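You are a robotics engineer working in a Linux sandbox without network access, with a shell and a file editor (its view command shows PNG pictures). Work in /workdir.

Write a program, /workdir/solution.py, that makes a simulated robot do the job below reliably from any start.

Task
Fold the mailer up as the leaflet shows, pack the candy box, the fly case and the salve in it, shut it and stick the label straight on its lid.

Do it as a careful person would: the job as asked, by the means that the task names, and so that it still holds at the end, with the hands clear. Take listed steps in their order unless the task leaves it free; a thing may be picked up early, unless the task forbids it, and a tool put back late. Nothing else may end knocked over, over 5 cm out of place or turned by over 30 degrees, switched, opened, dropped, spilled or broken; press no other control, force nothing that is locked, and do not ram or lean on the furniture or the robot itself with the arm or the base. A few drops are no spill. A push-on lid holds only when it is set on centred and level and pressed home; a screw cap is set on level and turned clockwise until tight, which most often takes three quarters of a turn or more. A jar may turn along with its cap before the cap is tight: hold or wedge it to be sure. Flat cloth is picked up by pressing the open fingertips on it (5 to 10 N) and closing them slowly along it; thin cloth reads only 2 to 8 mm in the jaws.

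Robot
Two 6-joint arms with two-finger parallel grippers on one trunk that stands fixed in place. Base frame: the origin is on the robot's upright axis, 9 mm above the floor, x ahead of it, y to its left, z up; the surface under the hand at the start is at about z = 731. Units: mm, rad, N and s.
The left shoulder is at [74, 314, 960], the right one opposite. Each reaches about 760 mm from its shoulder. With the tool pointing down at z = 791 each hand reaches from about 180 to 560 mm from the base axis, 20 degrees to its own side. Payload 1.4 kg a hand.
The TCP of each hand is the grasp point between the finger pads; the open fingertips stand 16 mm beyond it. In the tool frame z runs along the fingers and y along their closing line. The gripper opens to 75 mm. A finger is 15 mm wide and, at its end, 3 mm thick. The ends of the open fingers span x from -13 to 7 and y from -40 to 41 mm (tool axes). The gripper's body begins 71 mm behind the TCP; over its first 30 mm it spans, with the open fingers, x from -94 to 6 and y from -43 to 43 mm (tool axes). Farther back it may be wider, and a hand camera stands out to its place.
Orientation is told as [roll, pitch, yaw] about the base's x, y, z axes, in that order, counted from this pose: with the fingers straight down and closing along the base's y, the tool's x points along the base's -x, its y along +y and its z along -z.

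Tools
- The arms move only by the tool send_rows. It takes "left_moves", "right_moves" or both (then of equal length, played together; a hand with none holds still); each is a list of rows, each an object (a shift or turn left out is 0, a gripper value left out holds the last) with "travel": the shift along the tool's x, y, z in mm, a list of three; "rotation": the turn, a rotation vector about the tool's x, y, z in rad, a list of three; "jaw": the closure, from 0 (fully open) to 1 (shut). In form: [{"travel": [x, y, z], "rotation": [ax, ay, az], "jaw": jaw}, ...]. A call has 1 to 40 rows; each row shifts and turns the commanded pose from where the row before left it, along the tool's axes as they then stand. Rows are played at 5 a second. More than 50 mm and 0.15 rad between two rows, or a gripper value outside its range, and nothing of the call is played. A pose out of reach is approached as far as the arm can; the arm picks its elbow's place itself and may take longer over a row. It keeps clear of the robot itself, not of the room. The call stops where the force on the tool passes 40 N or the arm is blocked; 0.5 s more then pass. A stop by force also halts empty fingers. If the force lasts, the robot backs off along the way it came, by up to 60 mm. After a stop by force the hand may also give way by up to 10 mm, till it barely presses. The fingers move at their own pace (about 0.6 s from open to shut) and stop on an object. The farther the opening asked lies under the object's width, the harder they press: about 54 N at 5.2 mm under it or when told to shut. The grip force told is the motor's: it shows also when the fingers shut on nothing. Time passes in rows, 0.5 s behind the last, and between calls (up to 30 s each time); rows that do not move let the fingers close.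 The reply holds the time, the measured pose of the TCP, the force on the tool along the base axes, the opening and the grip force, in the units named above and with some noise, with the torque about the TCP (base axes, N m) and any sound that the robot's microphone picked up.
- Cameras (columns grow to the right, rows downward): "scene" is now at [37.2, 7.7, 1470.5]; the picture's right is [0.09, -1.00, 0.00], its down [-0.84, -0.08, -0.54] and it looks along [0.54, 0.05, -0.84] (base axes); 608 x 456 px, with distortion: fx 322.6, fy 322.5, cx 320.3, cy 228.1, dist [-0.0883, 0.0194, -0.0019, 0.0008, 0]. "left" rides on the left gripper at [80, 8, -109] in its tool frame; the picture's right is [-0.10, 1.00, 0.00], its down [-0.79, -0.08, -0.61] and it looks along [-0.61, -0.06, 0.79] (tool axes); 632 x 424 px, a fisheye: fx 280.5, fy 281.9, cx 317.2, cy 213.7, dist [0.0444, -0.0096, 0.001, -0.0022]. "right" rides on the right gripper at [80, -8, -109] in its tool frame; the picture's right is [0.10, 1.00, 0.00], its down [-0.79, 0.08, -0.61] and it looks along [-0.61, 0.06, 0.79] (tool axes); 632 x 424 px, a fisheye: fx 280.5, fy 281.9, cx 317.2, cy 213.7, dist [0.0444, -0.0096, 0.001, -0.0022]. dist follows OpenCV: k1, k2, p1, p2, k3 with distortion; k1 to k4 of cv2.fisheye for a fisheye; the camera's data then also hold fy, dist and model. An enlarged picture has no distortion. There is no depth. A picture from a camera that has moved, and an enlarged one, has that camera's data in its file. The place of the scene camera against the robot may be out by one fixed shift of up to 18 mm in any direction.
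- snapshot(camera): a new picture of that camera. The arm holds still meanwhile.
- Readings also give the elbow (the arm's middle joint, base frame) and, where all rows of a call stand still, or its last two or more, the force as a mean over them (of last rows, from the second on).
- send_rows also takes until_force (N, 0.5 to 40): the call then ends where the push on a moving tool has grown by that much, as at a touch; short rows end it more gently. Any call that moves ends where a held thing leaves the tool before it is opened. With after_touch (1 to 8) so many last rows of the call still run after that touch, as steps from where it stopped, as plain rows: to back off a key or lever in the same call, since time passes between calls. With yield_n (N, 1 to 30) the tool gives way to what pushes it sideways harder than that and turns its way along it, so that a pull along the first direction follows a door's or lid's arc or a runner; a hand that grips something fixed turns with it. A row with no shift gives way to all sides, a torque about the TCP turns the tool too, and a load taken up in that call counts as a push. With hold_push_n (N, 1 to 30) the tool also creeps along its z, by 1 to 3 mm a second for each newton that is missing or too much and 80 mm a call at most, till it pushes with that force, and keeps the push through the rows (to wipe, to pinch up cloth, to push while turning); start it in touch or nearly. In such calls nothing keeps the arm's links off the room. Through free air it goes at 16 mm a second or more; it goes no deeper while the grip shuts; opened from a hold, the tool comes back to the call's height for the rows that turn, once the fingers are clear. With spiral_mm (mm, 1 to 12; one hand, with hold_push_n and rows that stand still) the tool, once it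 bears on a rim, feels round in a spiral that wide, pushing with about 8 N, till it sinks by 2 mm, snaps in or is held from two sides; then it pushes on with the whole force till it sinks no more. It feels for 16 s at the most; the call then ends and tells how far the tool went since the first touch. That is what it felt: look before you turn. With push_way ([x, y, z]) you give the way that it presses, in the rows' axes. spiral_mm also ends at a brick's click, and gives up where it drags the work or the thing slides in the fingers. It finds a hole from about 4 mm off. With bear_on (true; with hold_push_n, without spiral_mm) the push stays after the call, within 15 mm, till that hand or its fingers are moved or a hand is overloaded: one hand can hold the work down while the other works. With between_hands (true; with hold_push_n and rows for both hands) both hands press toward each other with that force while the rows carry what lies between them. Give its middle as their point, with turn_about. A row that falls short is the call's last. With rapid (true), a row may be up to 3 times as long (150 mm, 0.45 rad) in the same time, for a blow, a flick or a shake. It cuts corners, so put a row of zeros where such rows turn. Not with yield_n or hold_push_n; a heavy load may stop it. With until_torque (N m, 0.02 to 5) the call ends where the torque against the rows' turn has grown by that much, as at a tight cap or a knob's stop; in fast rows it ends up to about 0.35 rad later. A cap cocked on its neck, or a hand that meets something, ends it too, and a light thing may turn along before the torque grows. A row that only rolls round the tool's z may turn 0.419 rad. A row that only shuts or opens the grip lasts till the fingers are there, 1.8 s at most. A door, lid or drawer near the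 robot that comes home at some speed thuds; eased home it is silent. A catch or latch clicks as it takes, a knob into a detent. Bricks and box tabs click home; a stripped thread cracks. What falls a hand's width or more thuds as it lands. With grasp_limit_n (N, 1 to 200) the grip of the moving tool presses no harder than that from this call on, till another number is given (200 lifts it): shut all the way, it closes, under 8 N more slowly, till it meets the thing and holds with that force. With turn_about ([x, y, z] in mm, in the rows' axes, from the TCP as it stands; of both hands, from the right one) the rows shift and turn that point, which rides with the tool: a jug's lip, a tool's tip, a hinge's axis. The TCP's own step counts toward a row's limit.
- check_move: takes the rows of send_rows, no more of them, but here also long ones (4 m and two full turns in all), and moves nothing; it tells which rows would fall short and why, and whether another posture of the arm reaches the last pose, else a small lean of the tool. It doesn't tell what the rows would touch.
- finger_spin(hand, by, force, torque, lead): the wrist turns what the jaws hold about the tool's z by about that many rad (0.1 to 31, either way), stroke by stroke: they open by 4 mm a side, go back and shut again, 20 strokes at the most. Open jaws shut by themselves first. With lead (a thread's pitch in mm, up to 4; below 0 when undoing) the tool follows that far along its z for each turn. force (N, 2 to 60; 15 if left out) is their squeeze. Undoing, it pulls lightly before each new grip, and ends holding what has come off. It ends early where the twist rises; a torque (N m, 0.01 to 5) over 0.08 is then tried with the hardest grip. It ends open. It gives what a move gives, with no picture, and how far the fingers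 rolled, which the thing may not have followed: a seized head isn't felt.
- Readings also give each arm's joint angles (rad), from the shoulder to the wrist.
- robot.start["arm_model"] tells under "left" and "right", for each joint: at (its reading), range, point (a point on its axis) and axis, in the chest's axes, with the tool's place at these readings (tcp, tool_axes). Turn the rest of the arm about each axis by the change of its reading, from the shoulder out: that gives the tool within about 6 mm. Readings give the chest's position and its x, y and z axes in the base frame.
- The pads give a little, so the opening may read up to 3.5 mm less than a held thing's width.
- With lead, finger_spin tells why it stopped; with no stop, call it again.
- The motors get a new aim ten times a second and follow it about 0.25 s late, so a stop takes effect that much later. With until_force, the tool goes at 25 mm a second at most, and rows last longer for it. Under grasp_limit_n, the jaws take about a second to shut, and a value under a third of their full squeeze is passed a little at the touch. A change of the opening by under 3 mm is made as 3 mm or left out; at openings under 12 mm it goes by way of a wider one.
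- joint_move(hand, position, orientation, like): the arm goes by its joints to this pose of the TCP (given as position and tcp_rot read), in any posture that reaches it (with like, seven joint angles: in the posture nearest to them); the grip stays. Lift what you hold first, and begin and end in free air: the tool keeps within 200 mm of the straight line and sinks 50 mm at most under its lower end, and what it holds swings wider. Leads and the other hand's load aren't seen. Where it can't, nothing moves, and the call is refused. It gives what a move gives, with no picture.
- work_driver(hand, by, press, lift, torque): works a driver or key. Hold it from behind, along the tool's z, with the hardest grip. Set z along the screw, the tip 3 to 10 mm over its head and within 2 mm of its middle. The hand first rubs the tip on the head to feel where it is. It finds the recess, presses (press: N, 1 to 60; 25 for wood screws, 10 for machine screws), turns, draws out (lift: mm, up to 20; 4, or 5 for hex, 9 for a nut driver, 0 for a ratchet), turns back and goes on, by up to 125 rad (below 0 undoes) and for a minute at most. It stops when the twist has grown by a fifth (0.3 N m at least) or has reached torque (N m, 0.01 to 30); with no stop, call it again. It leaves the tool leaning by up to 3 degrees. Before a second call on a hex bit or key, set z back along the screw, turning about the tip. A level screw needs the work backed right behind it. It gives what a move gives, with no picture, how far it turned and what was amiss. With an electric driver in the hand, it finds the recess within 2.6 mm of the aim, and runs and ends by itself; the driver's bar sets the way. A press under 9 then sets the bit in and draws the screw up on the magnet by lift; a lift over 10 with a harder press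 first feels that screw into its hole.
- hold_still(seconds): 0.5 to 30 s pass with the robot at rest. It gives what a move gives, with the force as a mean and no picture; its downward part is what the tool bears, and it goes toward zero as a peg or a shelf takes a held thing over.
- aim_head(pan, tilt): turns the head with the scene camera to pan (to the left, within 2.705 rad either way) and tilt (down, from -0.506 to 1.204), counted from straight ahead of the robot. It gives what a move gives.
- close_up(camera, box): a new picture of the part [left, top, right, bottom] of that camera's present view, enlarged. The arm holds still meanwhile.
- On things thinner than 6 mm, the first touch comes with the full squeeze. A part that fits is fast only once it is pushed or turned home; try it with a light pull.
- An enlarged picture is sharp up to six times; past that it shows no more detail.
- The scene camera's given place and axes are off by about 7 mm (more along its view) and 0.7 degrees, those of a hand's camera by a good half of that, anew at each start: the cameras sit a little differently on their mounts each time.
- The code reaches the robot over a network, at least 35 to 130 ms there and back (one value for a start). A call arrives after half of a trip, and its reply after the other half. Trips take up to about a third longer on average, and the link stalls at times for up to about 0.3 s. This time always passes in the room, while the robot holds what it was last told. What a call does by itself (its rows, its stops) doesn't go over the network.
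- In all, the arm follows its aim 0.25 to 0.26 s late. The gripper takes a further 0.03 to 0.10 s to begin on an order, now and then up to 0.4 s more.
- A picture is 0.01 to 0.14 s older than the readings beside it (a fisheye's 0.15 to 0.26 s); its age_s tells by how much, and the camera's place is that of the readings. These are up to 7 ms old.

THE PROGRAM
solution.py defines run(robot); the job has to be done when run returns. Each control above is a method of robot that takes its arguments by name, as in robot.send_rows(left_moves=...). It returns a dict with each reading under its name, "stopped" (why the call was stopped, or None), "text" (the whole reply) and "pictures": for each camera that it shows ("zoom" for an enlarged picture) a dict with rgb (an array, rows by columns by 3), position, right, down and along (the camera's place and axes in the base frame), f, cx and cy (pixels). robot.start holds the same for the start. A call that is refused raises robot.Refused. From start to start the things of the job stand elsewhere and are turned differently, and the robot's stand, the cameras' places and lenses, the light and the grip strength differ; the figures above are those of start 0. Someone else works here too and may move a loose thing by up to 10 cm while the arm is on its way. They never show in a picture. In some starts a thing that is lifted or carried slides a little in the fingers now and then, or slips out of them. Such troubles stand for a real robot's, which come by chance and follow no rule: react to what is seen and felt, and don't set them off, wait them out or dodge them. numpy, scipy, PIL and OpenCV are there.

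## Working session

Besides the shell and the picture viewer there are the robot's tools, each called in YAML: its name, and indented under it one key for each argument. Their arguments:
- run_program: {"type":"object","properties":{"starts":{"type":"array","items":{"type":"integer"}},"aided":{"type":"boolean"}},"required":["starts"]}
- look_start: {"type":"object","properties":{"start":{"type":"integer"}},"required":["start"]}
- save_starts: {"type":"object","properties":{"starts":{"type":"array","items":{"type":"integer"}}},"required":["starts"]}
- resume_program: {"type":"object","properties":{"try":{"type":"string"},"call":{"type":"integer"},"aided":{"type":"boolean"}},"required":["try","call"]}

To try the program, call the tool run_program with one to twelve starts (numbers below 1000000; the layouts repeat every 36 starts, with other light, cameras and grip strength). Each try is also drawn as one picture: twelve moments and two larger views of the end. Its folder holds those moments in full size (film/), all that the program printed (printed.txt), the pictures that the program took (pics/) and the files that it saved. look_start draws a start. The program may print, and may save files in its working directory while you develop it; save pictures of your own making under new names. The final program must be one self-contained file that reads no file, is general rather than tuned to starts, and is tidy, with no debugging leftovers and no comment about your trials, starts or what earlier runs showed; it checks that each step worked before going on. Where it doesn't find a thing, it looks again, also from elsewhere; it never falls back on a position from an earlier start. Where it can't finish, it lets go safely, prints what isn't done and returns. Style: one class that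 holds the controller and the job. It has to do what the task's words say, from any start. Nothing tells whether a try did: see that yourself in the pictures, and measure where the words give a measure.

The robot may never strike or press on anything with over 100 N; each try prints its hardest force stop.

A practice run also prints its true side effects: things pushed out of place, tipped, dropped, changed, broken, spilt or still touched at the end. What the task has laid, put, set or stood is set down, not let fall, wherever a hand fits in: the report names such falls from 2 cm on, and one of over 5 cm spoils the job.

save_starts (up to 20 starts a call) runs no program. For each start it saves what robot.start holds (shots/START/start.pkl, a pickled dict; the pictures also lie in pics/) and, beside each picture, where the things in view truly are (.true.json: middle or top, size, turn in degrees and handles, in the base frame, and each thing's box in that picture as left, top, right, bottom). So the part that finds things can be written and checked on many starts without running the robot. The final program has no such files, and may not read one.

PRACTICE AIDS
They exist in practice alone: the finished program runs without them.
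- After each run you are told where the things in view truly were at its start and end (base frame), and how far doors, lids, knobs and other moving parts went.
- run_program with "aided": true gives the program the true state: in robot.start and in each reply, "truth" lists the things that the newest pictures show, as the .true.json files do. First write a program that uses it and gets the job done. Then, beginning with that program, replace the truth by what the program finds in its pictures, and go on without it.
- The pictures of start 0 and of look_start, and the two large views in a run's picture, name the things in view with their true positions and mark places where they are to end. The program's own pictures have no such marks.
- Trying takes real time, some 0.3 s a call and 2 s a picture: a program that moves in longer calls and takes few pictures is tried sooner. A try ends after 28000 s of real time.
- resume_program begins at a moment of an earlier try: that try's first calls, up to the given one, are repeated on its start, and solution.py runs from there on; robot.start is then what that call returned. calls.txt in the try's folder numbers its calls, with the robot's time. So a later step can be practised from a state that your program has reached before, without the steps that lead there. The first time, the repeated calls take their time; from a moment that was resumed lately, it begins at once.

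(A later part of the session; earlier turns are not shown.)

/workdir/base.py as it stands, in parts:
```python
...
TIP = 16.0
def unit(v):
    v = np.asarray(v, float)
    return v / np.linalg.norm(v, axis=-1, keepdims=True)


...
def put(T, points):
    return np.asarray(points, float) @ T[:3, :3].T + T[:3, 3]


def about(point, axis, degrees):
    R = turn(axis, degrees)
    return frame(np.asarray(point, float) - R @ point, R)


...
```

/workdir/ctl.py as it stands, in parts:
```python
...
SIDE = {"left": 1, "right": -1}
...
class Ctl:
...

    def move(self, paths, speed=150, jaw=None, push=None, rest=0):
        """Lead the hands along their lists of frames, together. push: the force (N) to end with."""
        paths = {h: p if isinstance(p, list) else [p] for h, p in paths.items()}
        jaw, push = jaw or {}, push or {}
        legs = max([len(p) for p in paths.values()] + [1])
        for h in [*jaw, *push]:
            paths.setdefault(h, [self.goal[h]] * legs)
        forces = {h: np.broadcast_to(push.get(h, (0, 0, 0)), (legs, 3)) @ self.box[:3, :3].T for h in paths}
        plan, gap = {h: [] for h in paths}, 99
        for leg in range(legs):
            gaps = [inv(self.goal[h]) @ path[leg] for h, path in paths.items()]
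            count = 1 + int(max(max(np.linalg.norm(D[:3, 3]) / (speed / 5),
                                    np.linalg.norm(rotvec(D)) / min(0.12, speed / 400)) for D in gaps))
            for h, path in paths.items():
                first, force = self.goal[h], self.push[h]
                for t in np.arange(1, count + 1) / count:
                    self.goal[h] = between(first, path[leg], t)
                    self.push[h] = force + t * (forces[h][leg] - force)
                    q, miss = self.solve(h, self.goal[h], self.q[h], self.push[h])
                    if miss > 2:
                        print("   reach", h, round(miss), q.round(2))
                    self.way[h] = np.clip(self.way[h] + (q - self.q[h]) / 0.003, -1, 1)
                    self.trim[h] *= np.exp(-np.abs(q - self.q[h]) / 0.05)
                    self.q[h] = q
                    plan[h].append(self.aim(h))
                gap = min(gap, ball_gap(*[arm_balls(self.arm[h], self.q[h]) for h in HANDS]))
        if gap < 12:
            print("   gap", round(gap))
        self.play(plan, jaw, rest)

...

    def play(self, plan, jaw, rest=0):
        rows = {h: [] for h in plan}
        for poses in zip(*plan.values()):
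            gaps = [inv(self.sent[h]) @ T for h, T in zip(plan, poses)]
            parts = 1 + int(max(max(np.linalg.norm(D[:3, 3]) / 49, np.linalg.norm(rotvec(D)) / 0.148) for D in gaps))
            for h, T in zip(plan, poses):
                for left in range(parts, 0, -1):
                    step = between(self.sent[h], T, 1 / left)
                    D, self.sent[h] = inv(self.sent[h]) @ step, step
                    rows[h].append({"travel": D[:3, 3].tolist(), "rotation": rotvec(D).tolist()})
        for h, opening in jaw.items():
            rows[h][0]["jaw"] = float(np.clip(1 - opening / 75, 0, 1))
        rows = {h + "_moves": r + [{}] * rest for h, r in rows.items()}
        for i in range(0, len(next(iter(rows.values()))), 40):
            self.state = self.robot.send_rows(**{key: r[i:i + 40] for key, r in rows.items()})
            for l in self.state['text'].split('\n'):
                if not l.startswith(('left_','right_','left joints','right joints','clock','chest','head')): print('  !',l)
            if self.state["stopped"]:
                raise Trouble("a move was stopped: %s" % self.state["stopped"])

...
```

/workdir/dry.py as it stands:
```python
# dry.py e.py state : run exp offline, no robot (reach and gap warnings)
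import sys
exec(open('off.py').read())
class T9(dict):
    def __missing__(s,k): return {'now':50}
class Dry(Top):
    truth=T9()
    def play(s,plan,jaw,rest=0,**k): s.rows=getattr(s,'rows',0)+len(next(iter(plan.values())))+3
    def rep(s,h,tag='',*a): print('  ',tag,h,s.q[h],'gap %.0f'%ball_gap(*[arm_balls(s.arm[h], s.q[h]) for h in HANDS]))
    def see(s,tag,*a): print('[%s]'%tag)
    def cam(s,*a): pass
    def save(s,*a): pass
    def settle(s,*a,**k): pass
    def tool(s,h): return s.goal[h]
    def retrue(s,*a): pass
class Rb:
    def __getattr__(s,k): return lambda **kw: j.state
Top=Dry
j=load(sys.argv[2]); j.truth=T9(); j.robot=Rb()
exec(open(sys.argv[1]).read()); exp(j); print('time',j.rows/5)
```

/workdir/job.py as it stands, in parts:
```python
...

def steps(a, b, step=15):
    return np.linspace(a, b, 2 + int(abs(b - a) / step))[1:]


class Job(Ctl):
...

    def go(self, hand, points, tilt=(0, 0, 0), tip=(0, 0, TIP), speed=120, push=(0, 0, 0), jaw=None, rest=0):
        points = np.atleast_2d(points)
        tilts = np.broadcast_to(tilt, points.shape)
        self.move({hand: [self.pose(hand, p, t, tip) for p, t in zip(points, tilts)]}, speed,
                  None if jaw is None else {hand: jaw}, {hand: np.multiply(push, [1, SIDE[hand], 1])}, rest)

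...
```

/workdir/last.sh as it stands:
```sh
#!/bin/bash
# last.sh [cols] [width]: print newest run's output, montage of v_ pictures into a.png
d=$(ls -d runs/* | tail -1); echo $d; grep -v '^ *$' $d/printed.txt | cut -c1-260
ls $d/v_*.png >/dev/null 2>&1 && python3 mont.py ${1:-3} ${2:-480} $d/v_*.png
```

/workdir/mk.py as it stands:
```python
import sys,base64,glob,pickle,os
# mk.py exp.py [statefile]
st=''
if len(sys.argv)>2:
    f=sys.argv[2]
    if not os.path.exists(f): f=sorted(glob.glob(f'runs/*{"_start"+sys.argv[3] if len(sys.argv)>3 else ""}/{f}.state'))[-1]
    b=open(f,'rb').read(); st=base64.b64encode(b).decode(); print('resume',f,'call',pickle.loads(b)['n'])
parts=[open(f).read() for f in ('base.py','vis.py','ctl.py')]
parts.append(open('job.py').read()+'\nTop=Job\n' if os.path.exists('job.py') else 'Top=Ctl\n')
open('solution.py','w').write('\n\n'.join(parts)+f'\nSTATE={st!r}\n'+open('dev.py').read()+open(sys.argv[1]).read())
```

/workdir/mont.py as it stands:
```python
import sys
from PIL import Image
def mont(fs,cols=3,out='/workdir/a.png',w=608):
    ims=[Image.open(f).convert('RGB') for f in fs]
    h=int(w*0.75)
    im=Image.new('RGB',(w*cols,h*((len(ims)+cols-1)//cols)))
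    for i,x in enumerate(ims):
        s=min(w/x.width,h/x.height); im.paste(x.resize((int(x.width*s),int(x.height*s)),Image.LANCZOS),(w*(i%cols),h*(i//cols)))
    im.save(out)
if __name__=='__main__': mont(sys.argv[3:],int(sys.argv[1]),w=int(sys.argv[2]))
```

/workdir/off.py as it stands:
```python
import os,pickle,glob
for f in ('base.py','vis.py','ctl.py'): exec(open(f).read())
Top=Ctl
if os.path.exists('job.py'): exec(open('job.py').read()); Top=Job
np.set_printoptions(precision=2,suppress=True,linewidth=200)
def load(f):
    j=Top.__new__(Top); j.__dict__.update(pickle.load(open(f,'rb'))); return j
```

resume_program:
  try: "014_start1"
  call: 104
  aided: true

```text
start 1: the program ran to its end; ended at 211 s after 50 calls; force stops 0; side effects: gift mailer is still touched; picture: runs/024_start1/film.png
truly, at the start (base frame, mm): mailer middle [334.0, -14.0, 750.0], turned -82.0 degrees; candy box middle [303.0, 291.0, 757.0], turned 119.0 degrees; mailer inside top [338.0, -13.0, 752.0], turned -82.0 degrees; fly case middle [405.0, 400.0, 757.0], turned 48.0 degrees; salve middle [405.0, 266.0, 757.0], turned -130.0 degrees; label middle [383.0, -327.0, 824.0], turned -67.0 degrees; mailer front wall middle [255.0, -25.0, 750.0], turned to 0.0 degrees (shut 90.0, open 0.0); mailer left inner wall middle [307.0, 170.0, 750.0], turned to -0.0 degrees (shut 90.0, open 0.0); mailer right front ear middle [272.0, -137.0, 750.0], turned to -0.0 degrees (shut 90.0, open 0.0); mailer left wall top middle [312.0, 139.0, 750.0], turned to -0.0 degrees (shut 90.0, open 0.0); mailer right outer wall middle [352.0, -135.0, 750.0], turned to -0.0 degrees (shut 90.0, open 0.0); mailer left outer wall middle [317.0, 107.0, 750.0], turned to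 -0.0 degrees (shut 90.0, open 0.0); mailer right wall top middle [356.0, -167.0, 750.0], turned to -0.0 degrees (shut 90.0, open 0.0); mailer left front ear middle [240.0, 86.0, 750.0], turned to -0.0 degrees (shut 90.0, open 0.0); mailer left back ear middle [396.0, 109.0, 750.0], turned to 0.0 degrees (shut 90.0, open 0.0); mailer back wall middle [414.0, -2.0, 750.0], turned to -0.0 degrees (shut 90.0, open 0.0)
truly, at the end (base frame, mm): mailer middle [385.0, -9.0, 750.0], turned -80.0 degrees; candy box middle [303.0, 291.0, 757.0], turned 119.0 degrees; mailer inside top [389.0, -8.0, 752.0], turned -80.0 degrees; fly case middle [405.0, 400.0, 757.0], turned 48.0 degrees; salve middle [405.0, 266.0, 757.0], turned -130.0 degrees; label middle [383.0, -327.0, 824.0], turned -67.0 degrees; mailer front wall middle [307.0, -22.0, 759.0], turned to 17.0 degrees (shut 90.0, open 0.0); mailer back wall middle [463.0, 4.0, 759.0], turned to 17.0 degrees (shut 90.0, open 0.0); mailer left front ear middle [297.0, 78.0, 778.0], turned to 62.7 degrees (shut 90.0, open 0.0); mailer left inner wall middle [357.0, 158.0, 781.0], turned to 5.7 degrees (shut 90.0, open 0.0); mailer right outer wall middle [405.0, -130.0, 750.0], turned to 0.1 degrees (shut 90.0, open 0.0); mailer left outer wall middle [365.0, 112.0, 750.0], turned to 0.2 degrees (shut 90.0, open 0.0); mailer left wall top middle [360.0, 142.0, 753.0], turned to 54.5 degrees (shut 90.0, open 0.0); mailer right front ear middle [327.0, -133.0, 758.0], turned to 0.0 degrees (shut 90.0, open 0.0); mailer right back ear middle [480.0, -107.0, 758.0], turned to 0.0 degrees (shut 90.0, open 0.0); mailer left back ear middle [439.0, 101.0, 778.0], turned to 64.3 degrees (shut 90.0, open 0.0)
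truly, parts that move: mailer front wall turns from 90 (shut) to 0 (open) degrees: 0 at the start, 0 to 37 on the way, 17 at the end; mailer left inner wall turns from 90 (shut) to 0 (open) degrees: -0 at the start, -0 to 5.8 on the way, 5.7 at the end; mailer right front ear turns from 90 (shut) to 0 (open) degrees: -0 at the start, -0 to -0 on the way, 0 at the end; mailer left wall top turns from 90 (shut) to 0 (open) degrees: -0 at the start, -0 to 54.7 on the way, 54.5 at the end; mailer right outer wall turns from 90 (shut) to 0 (open) degrees: -0 at the start, -0 to 0.1 on the way, 0.1 at the end; mailer left outer wall turns from 90 (shut) to 0 (open) degrees: -0 at the start, -0 to 0.2 on the way, 0.2 at the end; mailer right wall top turns from 90 (shut) to 0 (open) degrees: -0 at the start, -0 to -0 on the way, -0 at the end; mailer left front ear turns from 90 (shut) to 0 (open) degrees: -0 at the start, -0 to 117.9 on the way, 62.7 at the end
```

```bash
cd /workdir && ./last.sh 5 380
```

```text
runs/024_start1
[true] t=139 [386.0, -11.0, 750.0] -81.0 0 Lt=55 Li=6
   down left tip [ 74.1 142.8   1. ] goal [ 74.  143.   -0.5] F [0.4 0.  4.7] w 0.0 dq [ 10.  -7. -35.  41.  18.   8.]
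   edge left tip [ 73.9 138.3   0.6] goal [ 74.  139.5  -0.5] F [-0.3  6.1  1.2] w 0.0 dq [-26.  10.  -4. 122. 125. -29.]
   up left tip [ 73.9 132.8  23.9] goal [ 74.  124.4  35.8] F [0.4 7.1 0. ] w 0.0 dq [-25.  34.   1.  86. 130. -27.]
[up] t=153 [386.0, -11.0, 750.0] -81.0 0 Lbe=29 Lt=55 Li=6
[rel] t=155 [386.0, -11.0, 750.0] -81.0 0 Lbe=10 Lt=55 Li=6
[fold] t=160 [386.0, -11.0, 750.0] -81.0 0 Lbe=121 Lt=55 Li=6
[rel] t=161 [386.0, -11.0, 750.0] -81.0 0 Lbe=64 Lt=55 Li=6
   pinch left tip [83.2 89.4 18.3] goal [85.  91.5 20. ] F [-4.9  2.3  2.7] w 2.1 dq [  9.   9. -26.  21.  16.   8.]
[pinch] t=166 [386.0, -10.0, 750.0] -81.0 0 Lbe=92 Lt=55 Li=6
   pull left tip [57.6 90.8 38.3] goal [48.9 91.5 39.7] F [ 6.   0.6 -1.1] w 2.1 dq [-17.  39. -54. -44.  75.  13.]
[pull] t=172 [384.0, -10.0, 750.0] -80.0 0 B=47 Lbe=91 Lt=54 Li=6
[open] t=175 [384.0, -10.0, 750.0] -80.0 0 B=17 Lbe=64 Lt=54 Li=6
[rel] t=176 [384.0, -10.0, 750.0] -80.0 0 B=17 Lbe=64 Lt=54 Li=6
SAVED w1 call 131
   down left tip [-78.1 144.5   0.4] goal [-76.  143.   -0.5] F [-1.7  1.8  8.8] w 0.0 dq [ 13.  -6. -29.  43.  23.  12.]
   edge left tip [-79.1 141.4  -0.2] goal [-76.  139.5  -0.5] F [-6.2 10.2  5.6] w 0.0 dq [-11.  17.   4. 165. 107. -24.]
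   up left tip [-76.1 127.2  32.1] goal [-76.  124.4  35.8] F [-1.1  5.6  1.7] w 0.0 dq [ -5.  39.  -6. 133. 100. -19.]
[up] t=186 [385.0, -10.0, 750.0] -79.0 0 B=17 Lfe=42 Lbe=64 Lt=54 Li=6
[rel] t=188 [385.0, -10.0, 750.0] -79.0 0 B=17 Lfe=18 Lbe=64 Lt=54 Li=6
[fold] t=193 [385.0, -10.0, 750.0] -79.0 0 B=17 Lfe=118 Lbe=64 Lt=54 Li=6
[rel] t=195 [385.0, -10.0, 750.0] -79.0 0 B=17 Lfe=63 Lbe=64 Lt=54 Li=6
  ! left hand out of reach, approached as far as the arm can: row 4 (row 4: the arm would meet the robot's body; short by 4.0 mm and 0.0 rad)
   pinch left tip [-83.5  89.3  21. ] goal [-85.   91.5  20. ] F [-1.4  2.8 -0.2] w 2.1 dq [  7.   5. -25.  26.  14.   9.]
[pinch] t=200 [385.0, -9.0, 750.0] -80.0 0 F=2 B=17 Lfe=92 Lbe=64 Lt=54 Li=6
   pull left tip [-66.9  93.   34.4] goal [-64.   91.5  37.7] F [-6.5  1.9 -0.8] w 2.1 dq [31. 20.  1. 64.  1. 19.]
[pull] t=206 [385.0, -9.0, 750.0] -80.0 0 F=37 B=17 Lfe=92 Lbe=64 Lt=54 Li=6
[open] t=209 [385.0, -9.0, 750.0] -80.0 0 F=17 B=17 Lfe=63 Lbe=64 Lt=54 Li=6
[rel] t=211 [385.0, -9.0, 750.0] -80.0 0 F=17 B=17 Lfe=63 Lbe=64 Lt=54 Li=6
SAVED w-1 call 154
```

View /workdir/a.png

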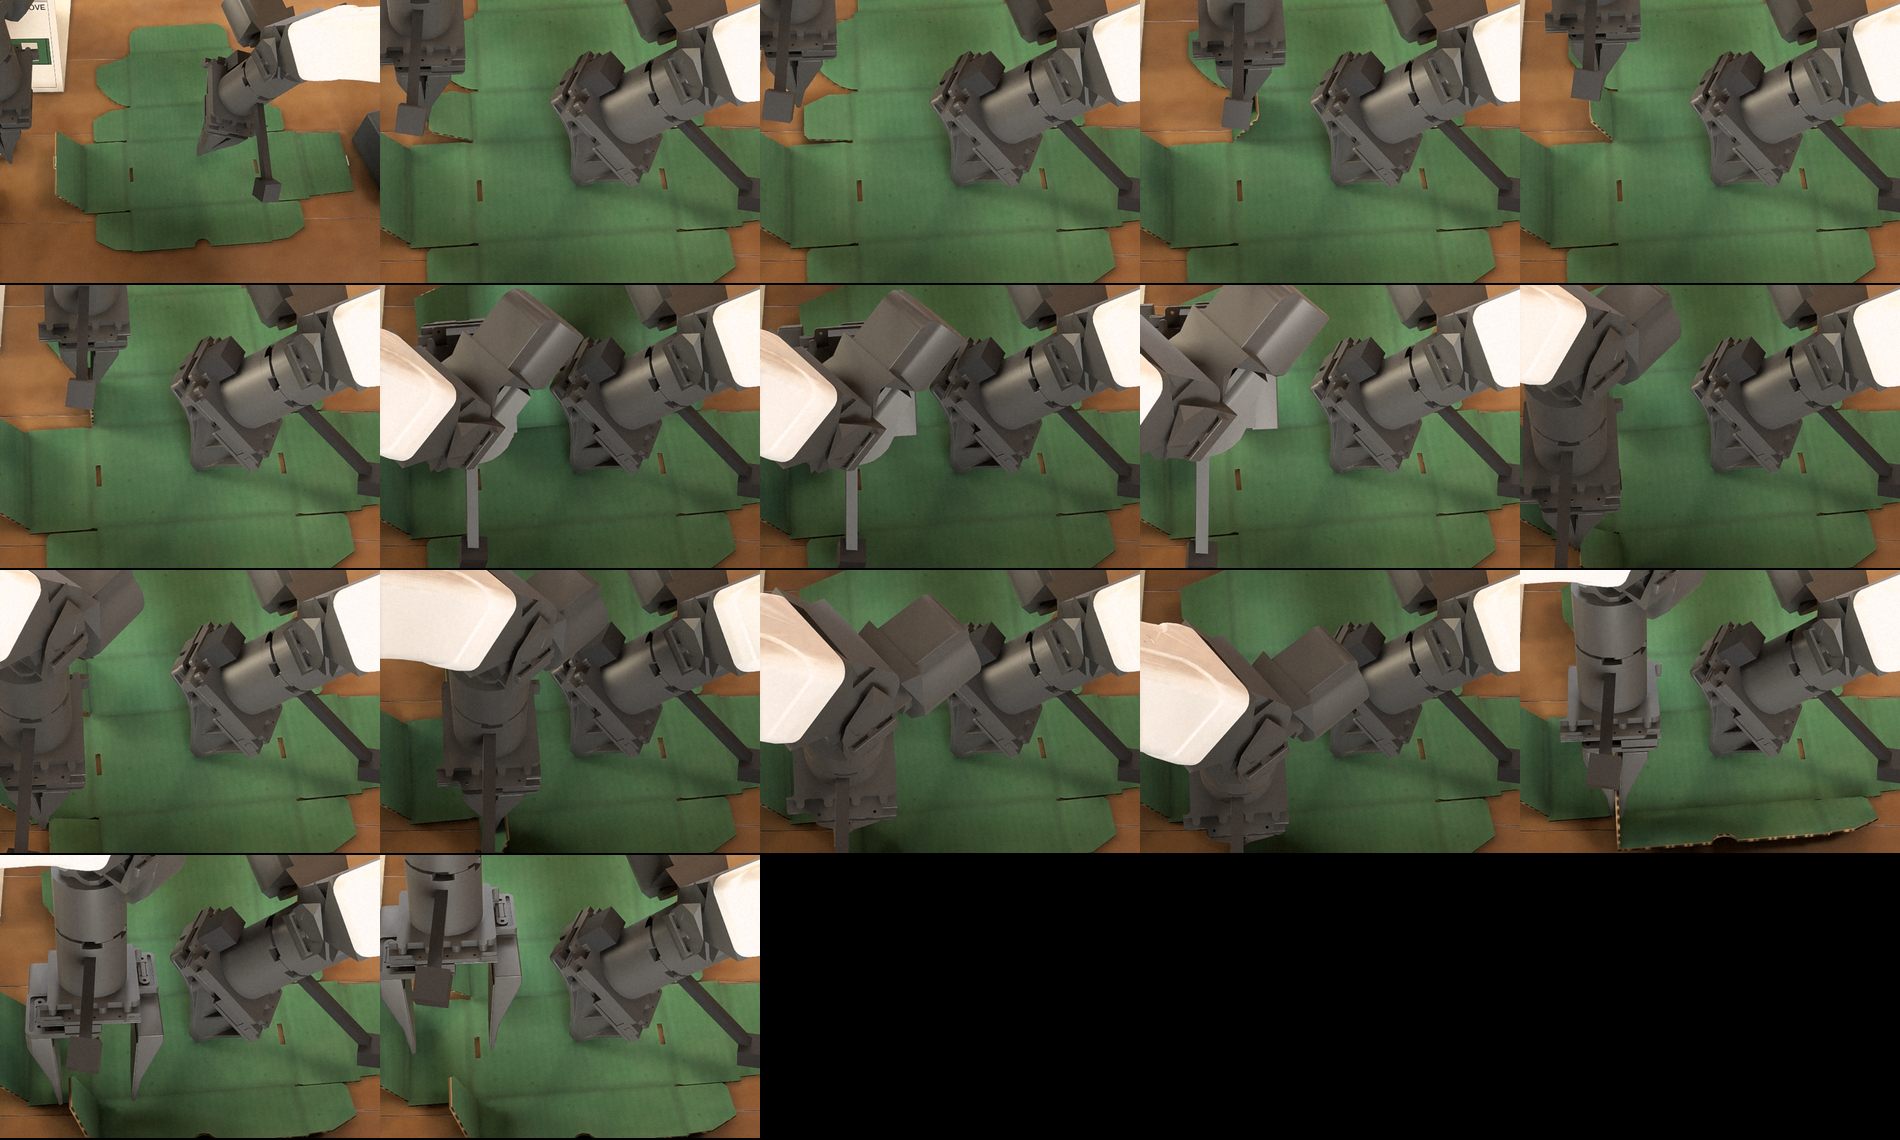

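```bash
cd /workdir
python - <<'E'
s=open('ctl.py').read()
s=s.replace("def move(self, paths, speed=150, jaw=None, push=None, rest=0):","def move(self, paths, speed=150, jaw=None, push=None, rest=0, **options):")
s=s.replace("self.play(plan, jaw, rest)","self.play(plan, jaw, rest, **options)").replace("def play(self, plan, jaw, rest=0):","def play(self, plan, jaw, rest=0, **options):")
s=s.replace("for key, r in rows.items()})","for key, r in rows.items()}, **options)")
open('ctl.py','w').write(s)
s=open('job.py').read()
s=s.replace("jaw=None, rest=0):","jaw=None, rest=0, **options):").replace("[1, SIDE[hand], 1])}, rest)","[1, SIDE[hand], 1])}, rest, **options)")
s=s.replace("def steps(","""def across(x, angle):
    \"\"\"The fold about a crease that runs across the mailer at x.\"\"\"
    return about([x, 0, 0], [0, -np.sign(x), 0], angle)


def alongside(y, angle):
    return about([0, y, 0], [np.sign(y), 0, 0], angle)


def steps(""")
s+='''
    def sweep(self, hand, place, angles, tilt, tip=(0, 0, TIP), force=0.0, speed=70, **options):
        """Lead the tip through place(angle), pushing along its way."""
        ahead = np.sign(angles[-1] - angles[0])
        pushes = [force * unit(np.subtract(place(a + ahead), place(a))) for a in angles]
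        self.go(hand, [place(a) for a in angles], tilt, tip, speed, pushes, **options)
'''
open('job.py','w').write(s)
E
cat > e.py <<'E'
def exp(j):
    L,R='left','right'
    # flatten front ear
    ear=lambda a: put(across(-51.5,17)@alongside(90,a),(-80,122,4))
    j.go(L,[(-72,80,75),ear(115)],jaw=0)
    j.sweep(L,ear,steps(100,-20),(0,0,0),force=2,rest=15); j.rep(L); j.see('flat',130)
    j.go(L,(-70,110,80)); j.see('rel',130)
    g=lambda a: put(across(51.5,a),(85,91.5,20))
    j.go(L,[g(17)+(0,8,55),g(17)+(0,8,0)],(0,0,0),jaw=60)
    j.go(L,g(17),(0,0,0),speed=15,jaw=0,rest=5,grasp_limit_n=15); j.rep(L,'pinch'); j.see('pinch',130)
    an=steps(17,92,8)
    j.sweep(L,g,an,[(0,0,50*(a-17)/75) for a in an],force=5,speed=40,rest=15); j.rep(L,'pull'); j.see('pull',130)
    j.go(L,g(85),(0,0,50)); j.go(L,g(85)+(0,8,0),(0,0,50),jaw=60,grasp_limit_n=200); j.see('open',130)
    j.go(L,g(85)+(-40,8,45),(0,0,40)); j.see('rel',130)
    j.save('b')
    B=j.truth['mailer back wall']['now']
    ear=lambda a: put(across(51.5,B)@alongside(90,a),(76,122,4))
    j.go(L,[ear(115)+(-20,0,40),ear(115)],(0,0,25),jaw=0)
    j.sweep(L,ear,steps(100,-30),(0,0,25),force=2,rest=15); j.rep(L); j.see('flat',130)
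    j.go(L,(20,120,90),(0,0,25)); j.see('rel',200)
    j.save('a')
E
python dry.py e.py runs/024_start1/w-1.state | grep -E "^   (gap|reach)"; python mk.py e.py runs/024_start1/w-1.state
```

```text
   gap 12
   gap 10
resume runs/024_start1/w-1.state call 154
```

resume_program:
  try: "024_start1"
  call: 154
  aided: true

```text
start 1: the program ran to its end; ended at 246 s after 20 calls; force stops 0; side effects: gift mailer is still touched; picture: runs/025_start1/film.png
truly, at the start (base frame, mm): mailer middle [334.0, -14.0, 750.0], turned -82.0 degrees; candy box middle [303.0, 291.0, 757.0], turned 119.0 degrees; mailer inside top [338.0, -13.0, 752.0], turned -82.0 degrees; fly case middle [405.0, 400.0, 757.0], turned 48.0 degrees; salve middle [405.0, 266.0, 757.0], turned -130.0 degrees; label middle [383.0, -327.0, 824.0], turned -67.0 degrees; mailer front wall middle [255.0, -25.0, 750.0], turned to 0.0 degrees (shut 90.0, open 0.0); mailer left inner wall middle [307.0, 170.0, 750.0], turned to -0.0 degrees (shut 90.0, open 0.0); mailer right front ear middle [272.0, -137.0, 750.0], turned to -0.0 degrees (shut 90.0, open 0.0); mailer left wall top middle [312.0, 139.0, 750.0], turned to -0.0 degrees (shut 90.0, open 0.0); mailer right outer wall middle [352.0, -135.0, 750.0], turned to -0.0 degrees (shut 90.0, open 0.0); mailer left outer wall middle [317.0, 107.0, 750.0], turned to -0.0 degrees (shut 90.0, open 0.0); mailer right wall top middle [356.0, -167.0, 750.0], turned to -0.0 degrees (shut 90.0, open 0.0); mailer left front ear middle [240.0, 86.0, 750.0], turned to -0.0 degrees (shut 90.0, open 0.0); mailer left back ear middle [396.0, 109.0, 750.0], turned to 0.0 degrees (shut 90.0, open 0.0); mailer back wall middle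 [414.0, -2.0, 750.0], turned to -0.0 degrees (shut 90.0, open 0.0)
truly, at the end (base frame, mm): mailer middle [384.0, -9.0, 750.0], turned -80.0 degrees; candy box middle [303.0, 291.0, 757.0], turned 119.0 degrees; mailer inside top [388.0, -8.0, 752.0], turned -80.0 degrees; fly case middle [405.0, 400.0, 757.0], turned 48.0 degrees; salve middle [405.0, 266.0, 757.0], turned -130.0 degrees; label middle [383.0, -327.0, 824.0], turned -67.0 degrees; mailer front wall middle [305.0, -23.0, 755.0], turned to 9.7 degrees (shut 90.0, open 0.0); mailer back wall middle [463.0, 6.0, 754.0], turned to 7.5 degrees (shut 90.0, open 0.0); mailer left inner wall middle [354.0, 158.0, 781.0], turned to 5.7 degrees (shut 90.0, open 0.0); mailer left outer wall middle [362.0, 112.0, 750.0], turned to 0.1 degrees (shut 90.0, open 0.0); mailer left wall top middle [357.0, 142.0, 753.0], turned to 54.4 degrees (shut 90.0, open 0.0); mailer left back ear middle [441.0, 115.0, 761.0], turned to 18.6 degrees (shut 90.0, open 0.0); mailer right outer wall middle [406.0, -129.0, 750.0], turned to 0.1 degrees (shut 90.0, open 0.0); mailer right front ear middle [326.0, -133.0, 755.0], turned to 0.0 degrees (shut 90.0, open 0.0); mailer right back ear middle [481.0, -105.0, 754.0], turned to 0.0 degrees (shut 90.0, open 0.0); mailer left front ear middle [288.0, 87.0, 762.0], turned to 18.3 degrees (shut 90.0, open 0.0)
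truly, parts that move: mailer front wall turns from 90 (shut) to 0 (open) degrees: 0 at the start, 0 to 37 on the way, 9.7 at the end; mailer left inner wall turns from 90 (shut) to 0 (open) degrees: -0 at the start, -0 to 5.8 on the way, 5.7 at the end; mailer right front ear turns from 90 (shut) to 0 (open) degrees: -0 at the start, -0 to -0 on the way, 0 at the end; mailer left wall top turns from 90 (shut) to 0 (open) degrees: -0 at the start, -0 to 54.7 on the way, 54.4 at the end; mailer right outer wall turns from 90 (shut) to 0 (open) degrees: -0 at the start, -0 to 0.1 on the way, 0.1 at the end; mailer left outer wall turns from 90 (shut) to 0 (open) degrees: -0 at the start, -0 to 0.2 on the way, 0.1 at the end; mailer right wall top turns from 90 (shut) to 0 (open) degrees: -0 at the start, -0 to -0 on the way, -0 at the end; mailer left front ear turns from 90 (shut) to 0 (open) degrees: -0 at the start, -0.2 to 117.9 on the way, 18.3 at the end
```

```bash
cd /workdir && ./last.sh 4 380
```

```text
runs/025_start1
   gap 12
    left tip [-83.4 126.3   4.5] goal [-80.9 121.4   1.5] F [0.2 1.6 3.9] w 0.0 dq [  6.  -8. -46.  78.  42.  -2.]
[flat] t=218 [385.0, -9.0, 750.0] -80.0 0 F=3 B=17 Lbe=64 Lt=54 Li=6
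[rel] t=220 [385.0, -9.0, 750.0] -80.0 0 F=10 B=17 Lfe=18 Lbe=64 Lt=54 Li=6
   pinch left tip [78.5 90.7 29.7] goal [77.7 91.5 28.9] F [-1.4  0.5  0.2] w 25.6 dq [  6.  13. -43.  36.  23.   6.]
[pinch] t=226 [385.0, -9.0, 750.0] -80.0 0 F=10 B=17 Lbe=79 Lt=54 Li=6
   pull left tip [19.5 93.2 17.5] goal [30.3 91.5 32.8] F [4.8 1.1 1.1] w 2.7 dq [-12.   3. -50.  -8.  19.  23.]
[pull] t=232 [384.0, -9.0, 750.0] -80.0 0 F=10 B=61 Lfe=18 Lbe=90 Lt=54 Li=6
[open] t=235 [384.0, -9.0, 750.0] -80.0 0 F=10 B=26 Lfe=18 Lbe=64 Lt=54 Li=6
[rel] t=237 [384.0, -9.0, 750.0] -80.0 0 F=10 B=26 Lfe=18 Lbe=64 Lt=54 Li=6
SAVED b call 169
    left tip [ 71.8 127.9   5.2] goal [ 79.  119.7  -0.6] F [-6.7  4.4  8.2] w 0.0 dq [ 13. -24. -21. 114.  46.  -7.]
[flat] t=244 [384.0, -9.0, 750.0] -80.0 0 F=10 Lt=54 Li=6
[rel] t=246 [384.0, -9.0, 750.0] -80.0 0 F=10 B=8 Lfe=18 Lbe=19 Lt=54 Li=6
SAVED a call 174
```

View /workdir/a.png

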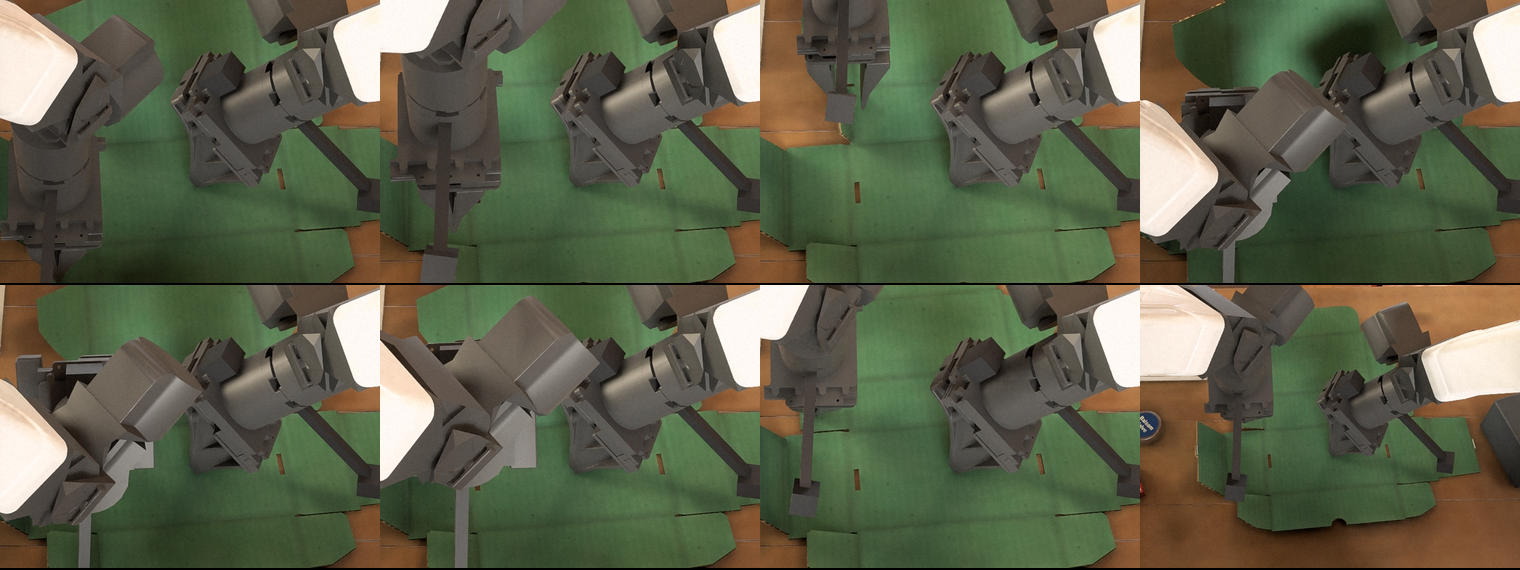

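```bash
cd /workdir && ls && wc -l *.py
```

```text
a.png
an1.py
an2.py
an3.py
an4.py
b.png
base.py
cal_all.pkl
ctl.py
dev.py
dry.py
e.py
e1.py
geo.py
job.py
last.sh
m0.png
m1.png
m2.png
mk.py
mont.py
off.py
pics
rect.py
runs
shots
solution.py
start0
summ.py
top.py
vis.py
   15 an1.py
   30 an2.py
   16 an3.py
   13 an4.py
  180 base.py
  230 ctl.py
   40 dev.py
   20 dry.py
   21 e.py
   24 e1.py
   13 geo.py
   65 job.py
   10 mk.py
   10 mont.py
    7 off.py
   31 rect.py
  627 solution.py
    9 summ.py
   12 top.py
   81 vis.py
 1454 total
```

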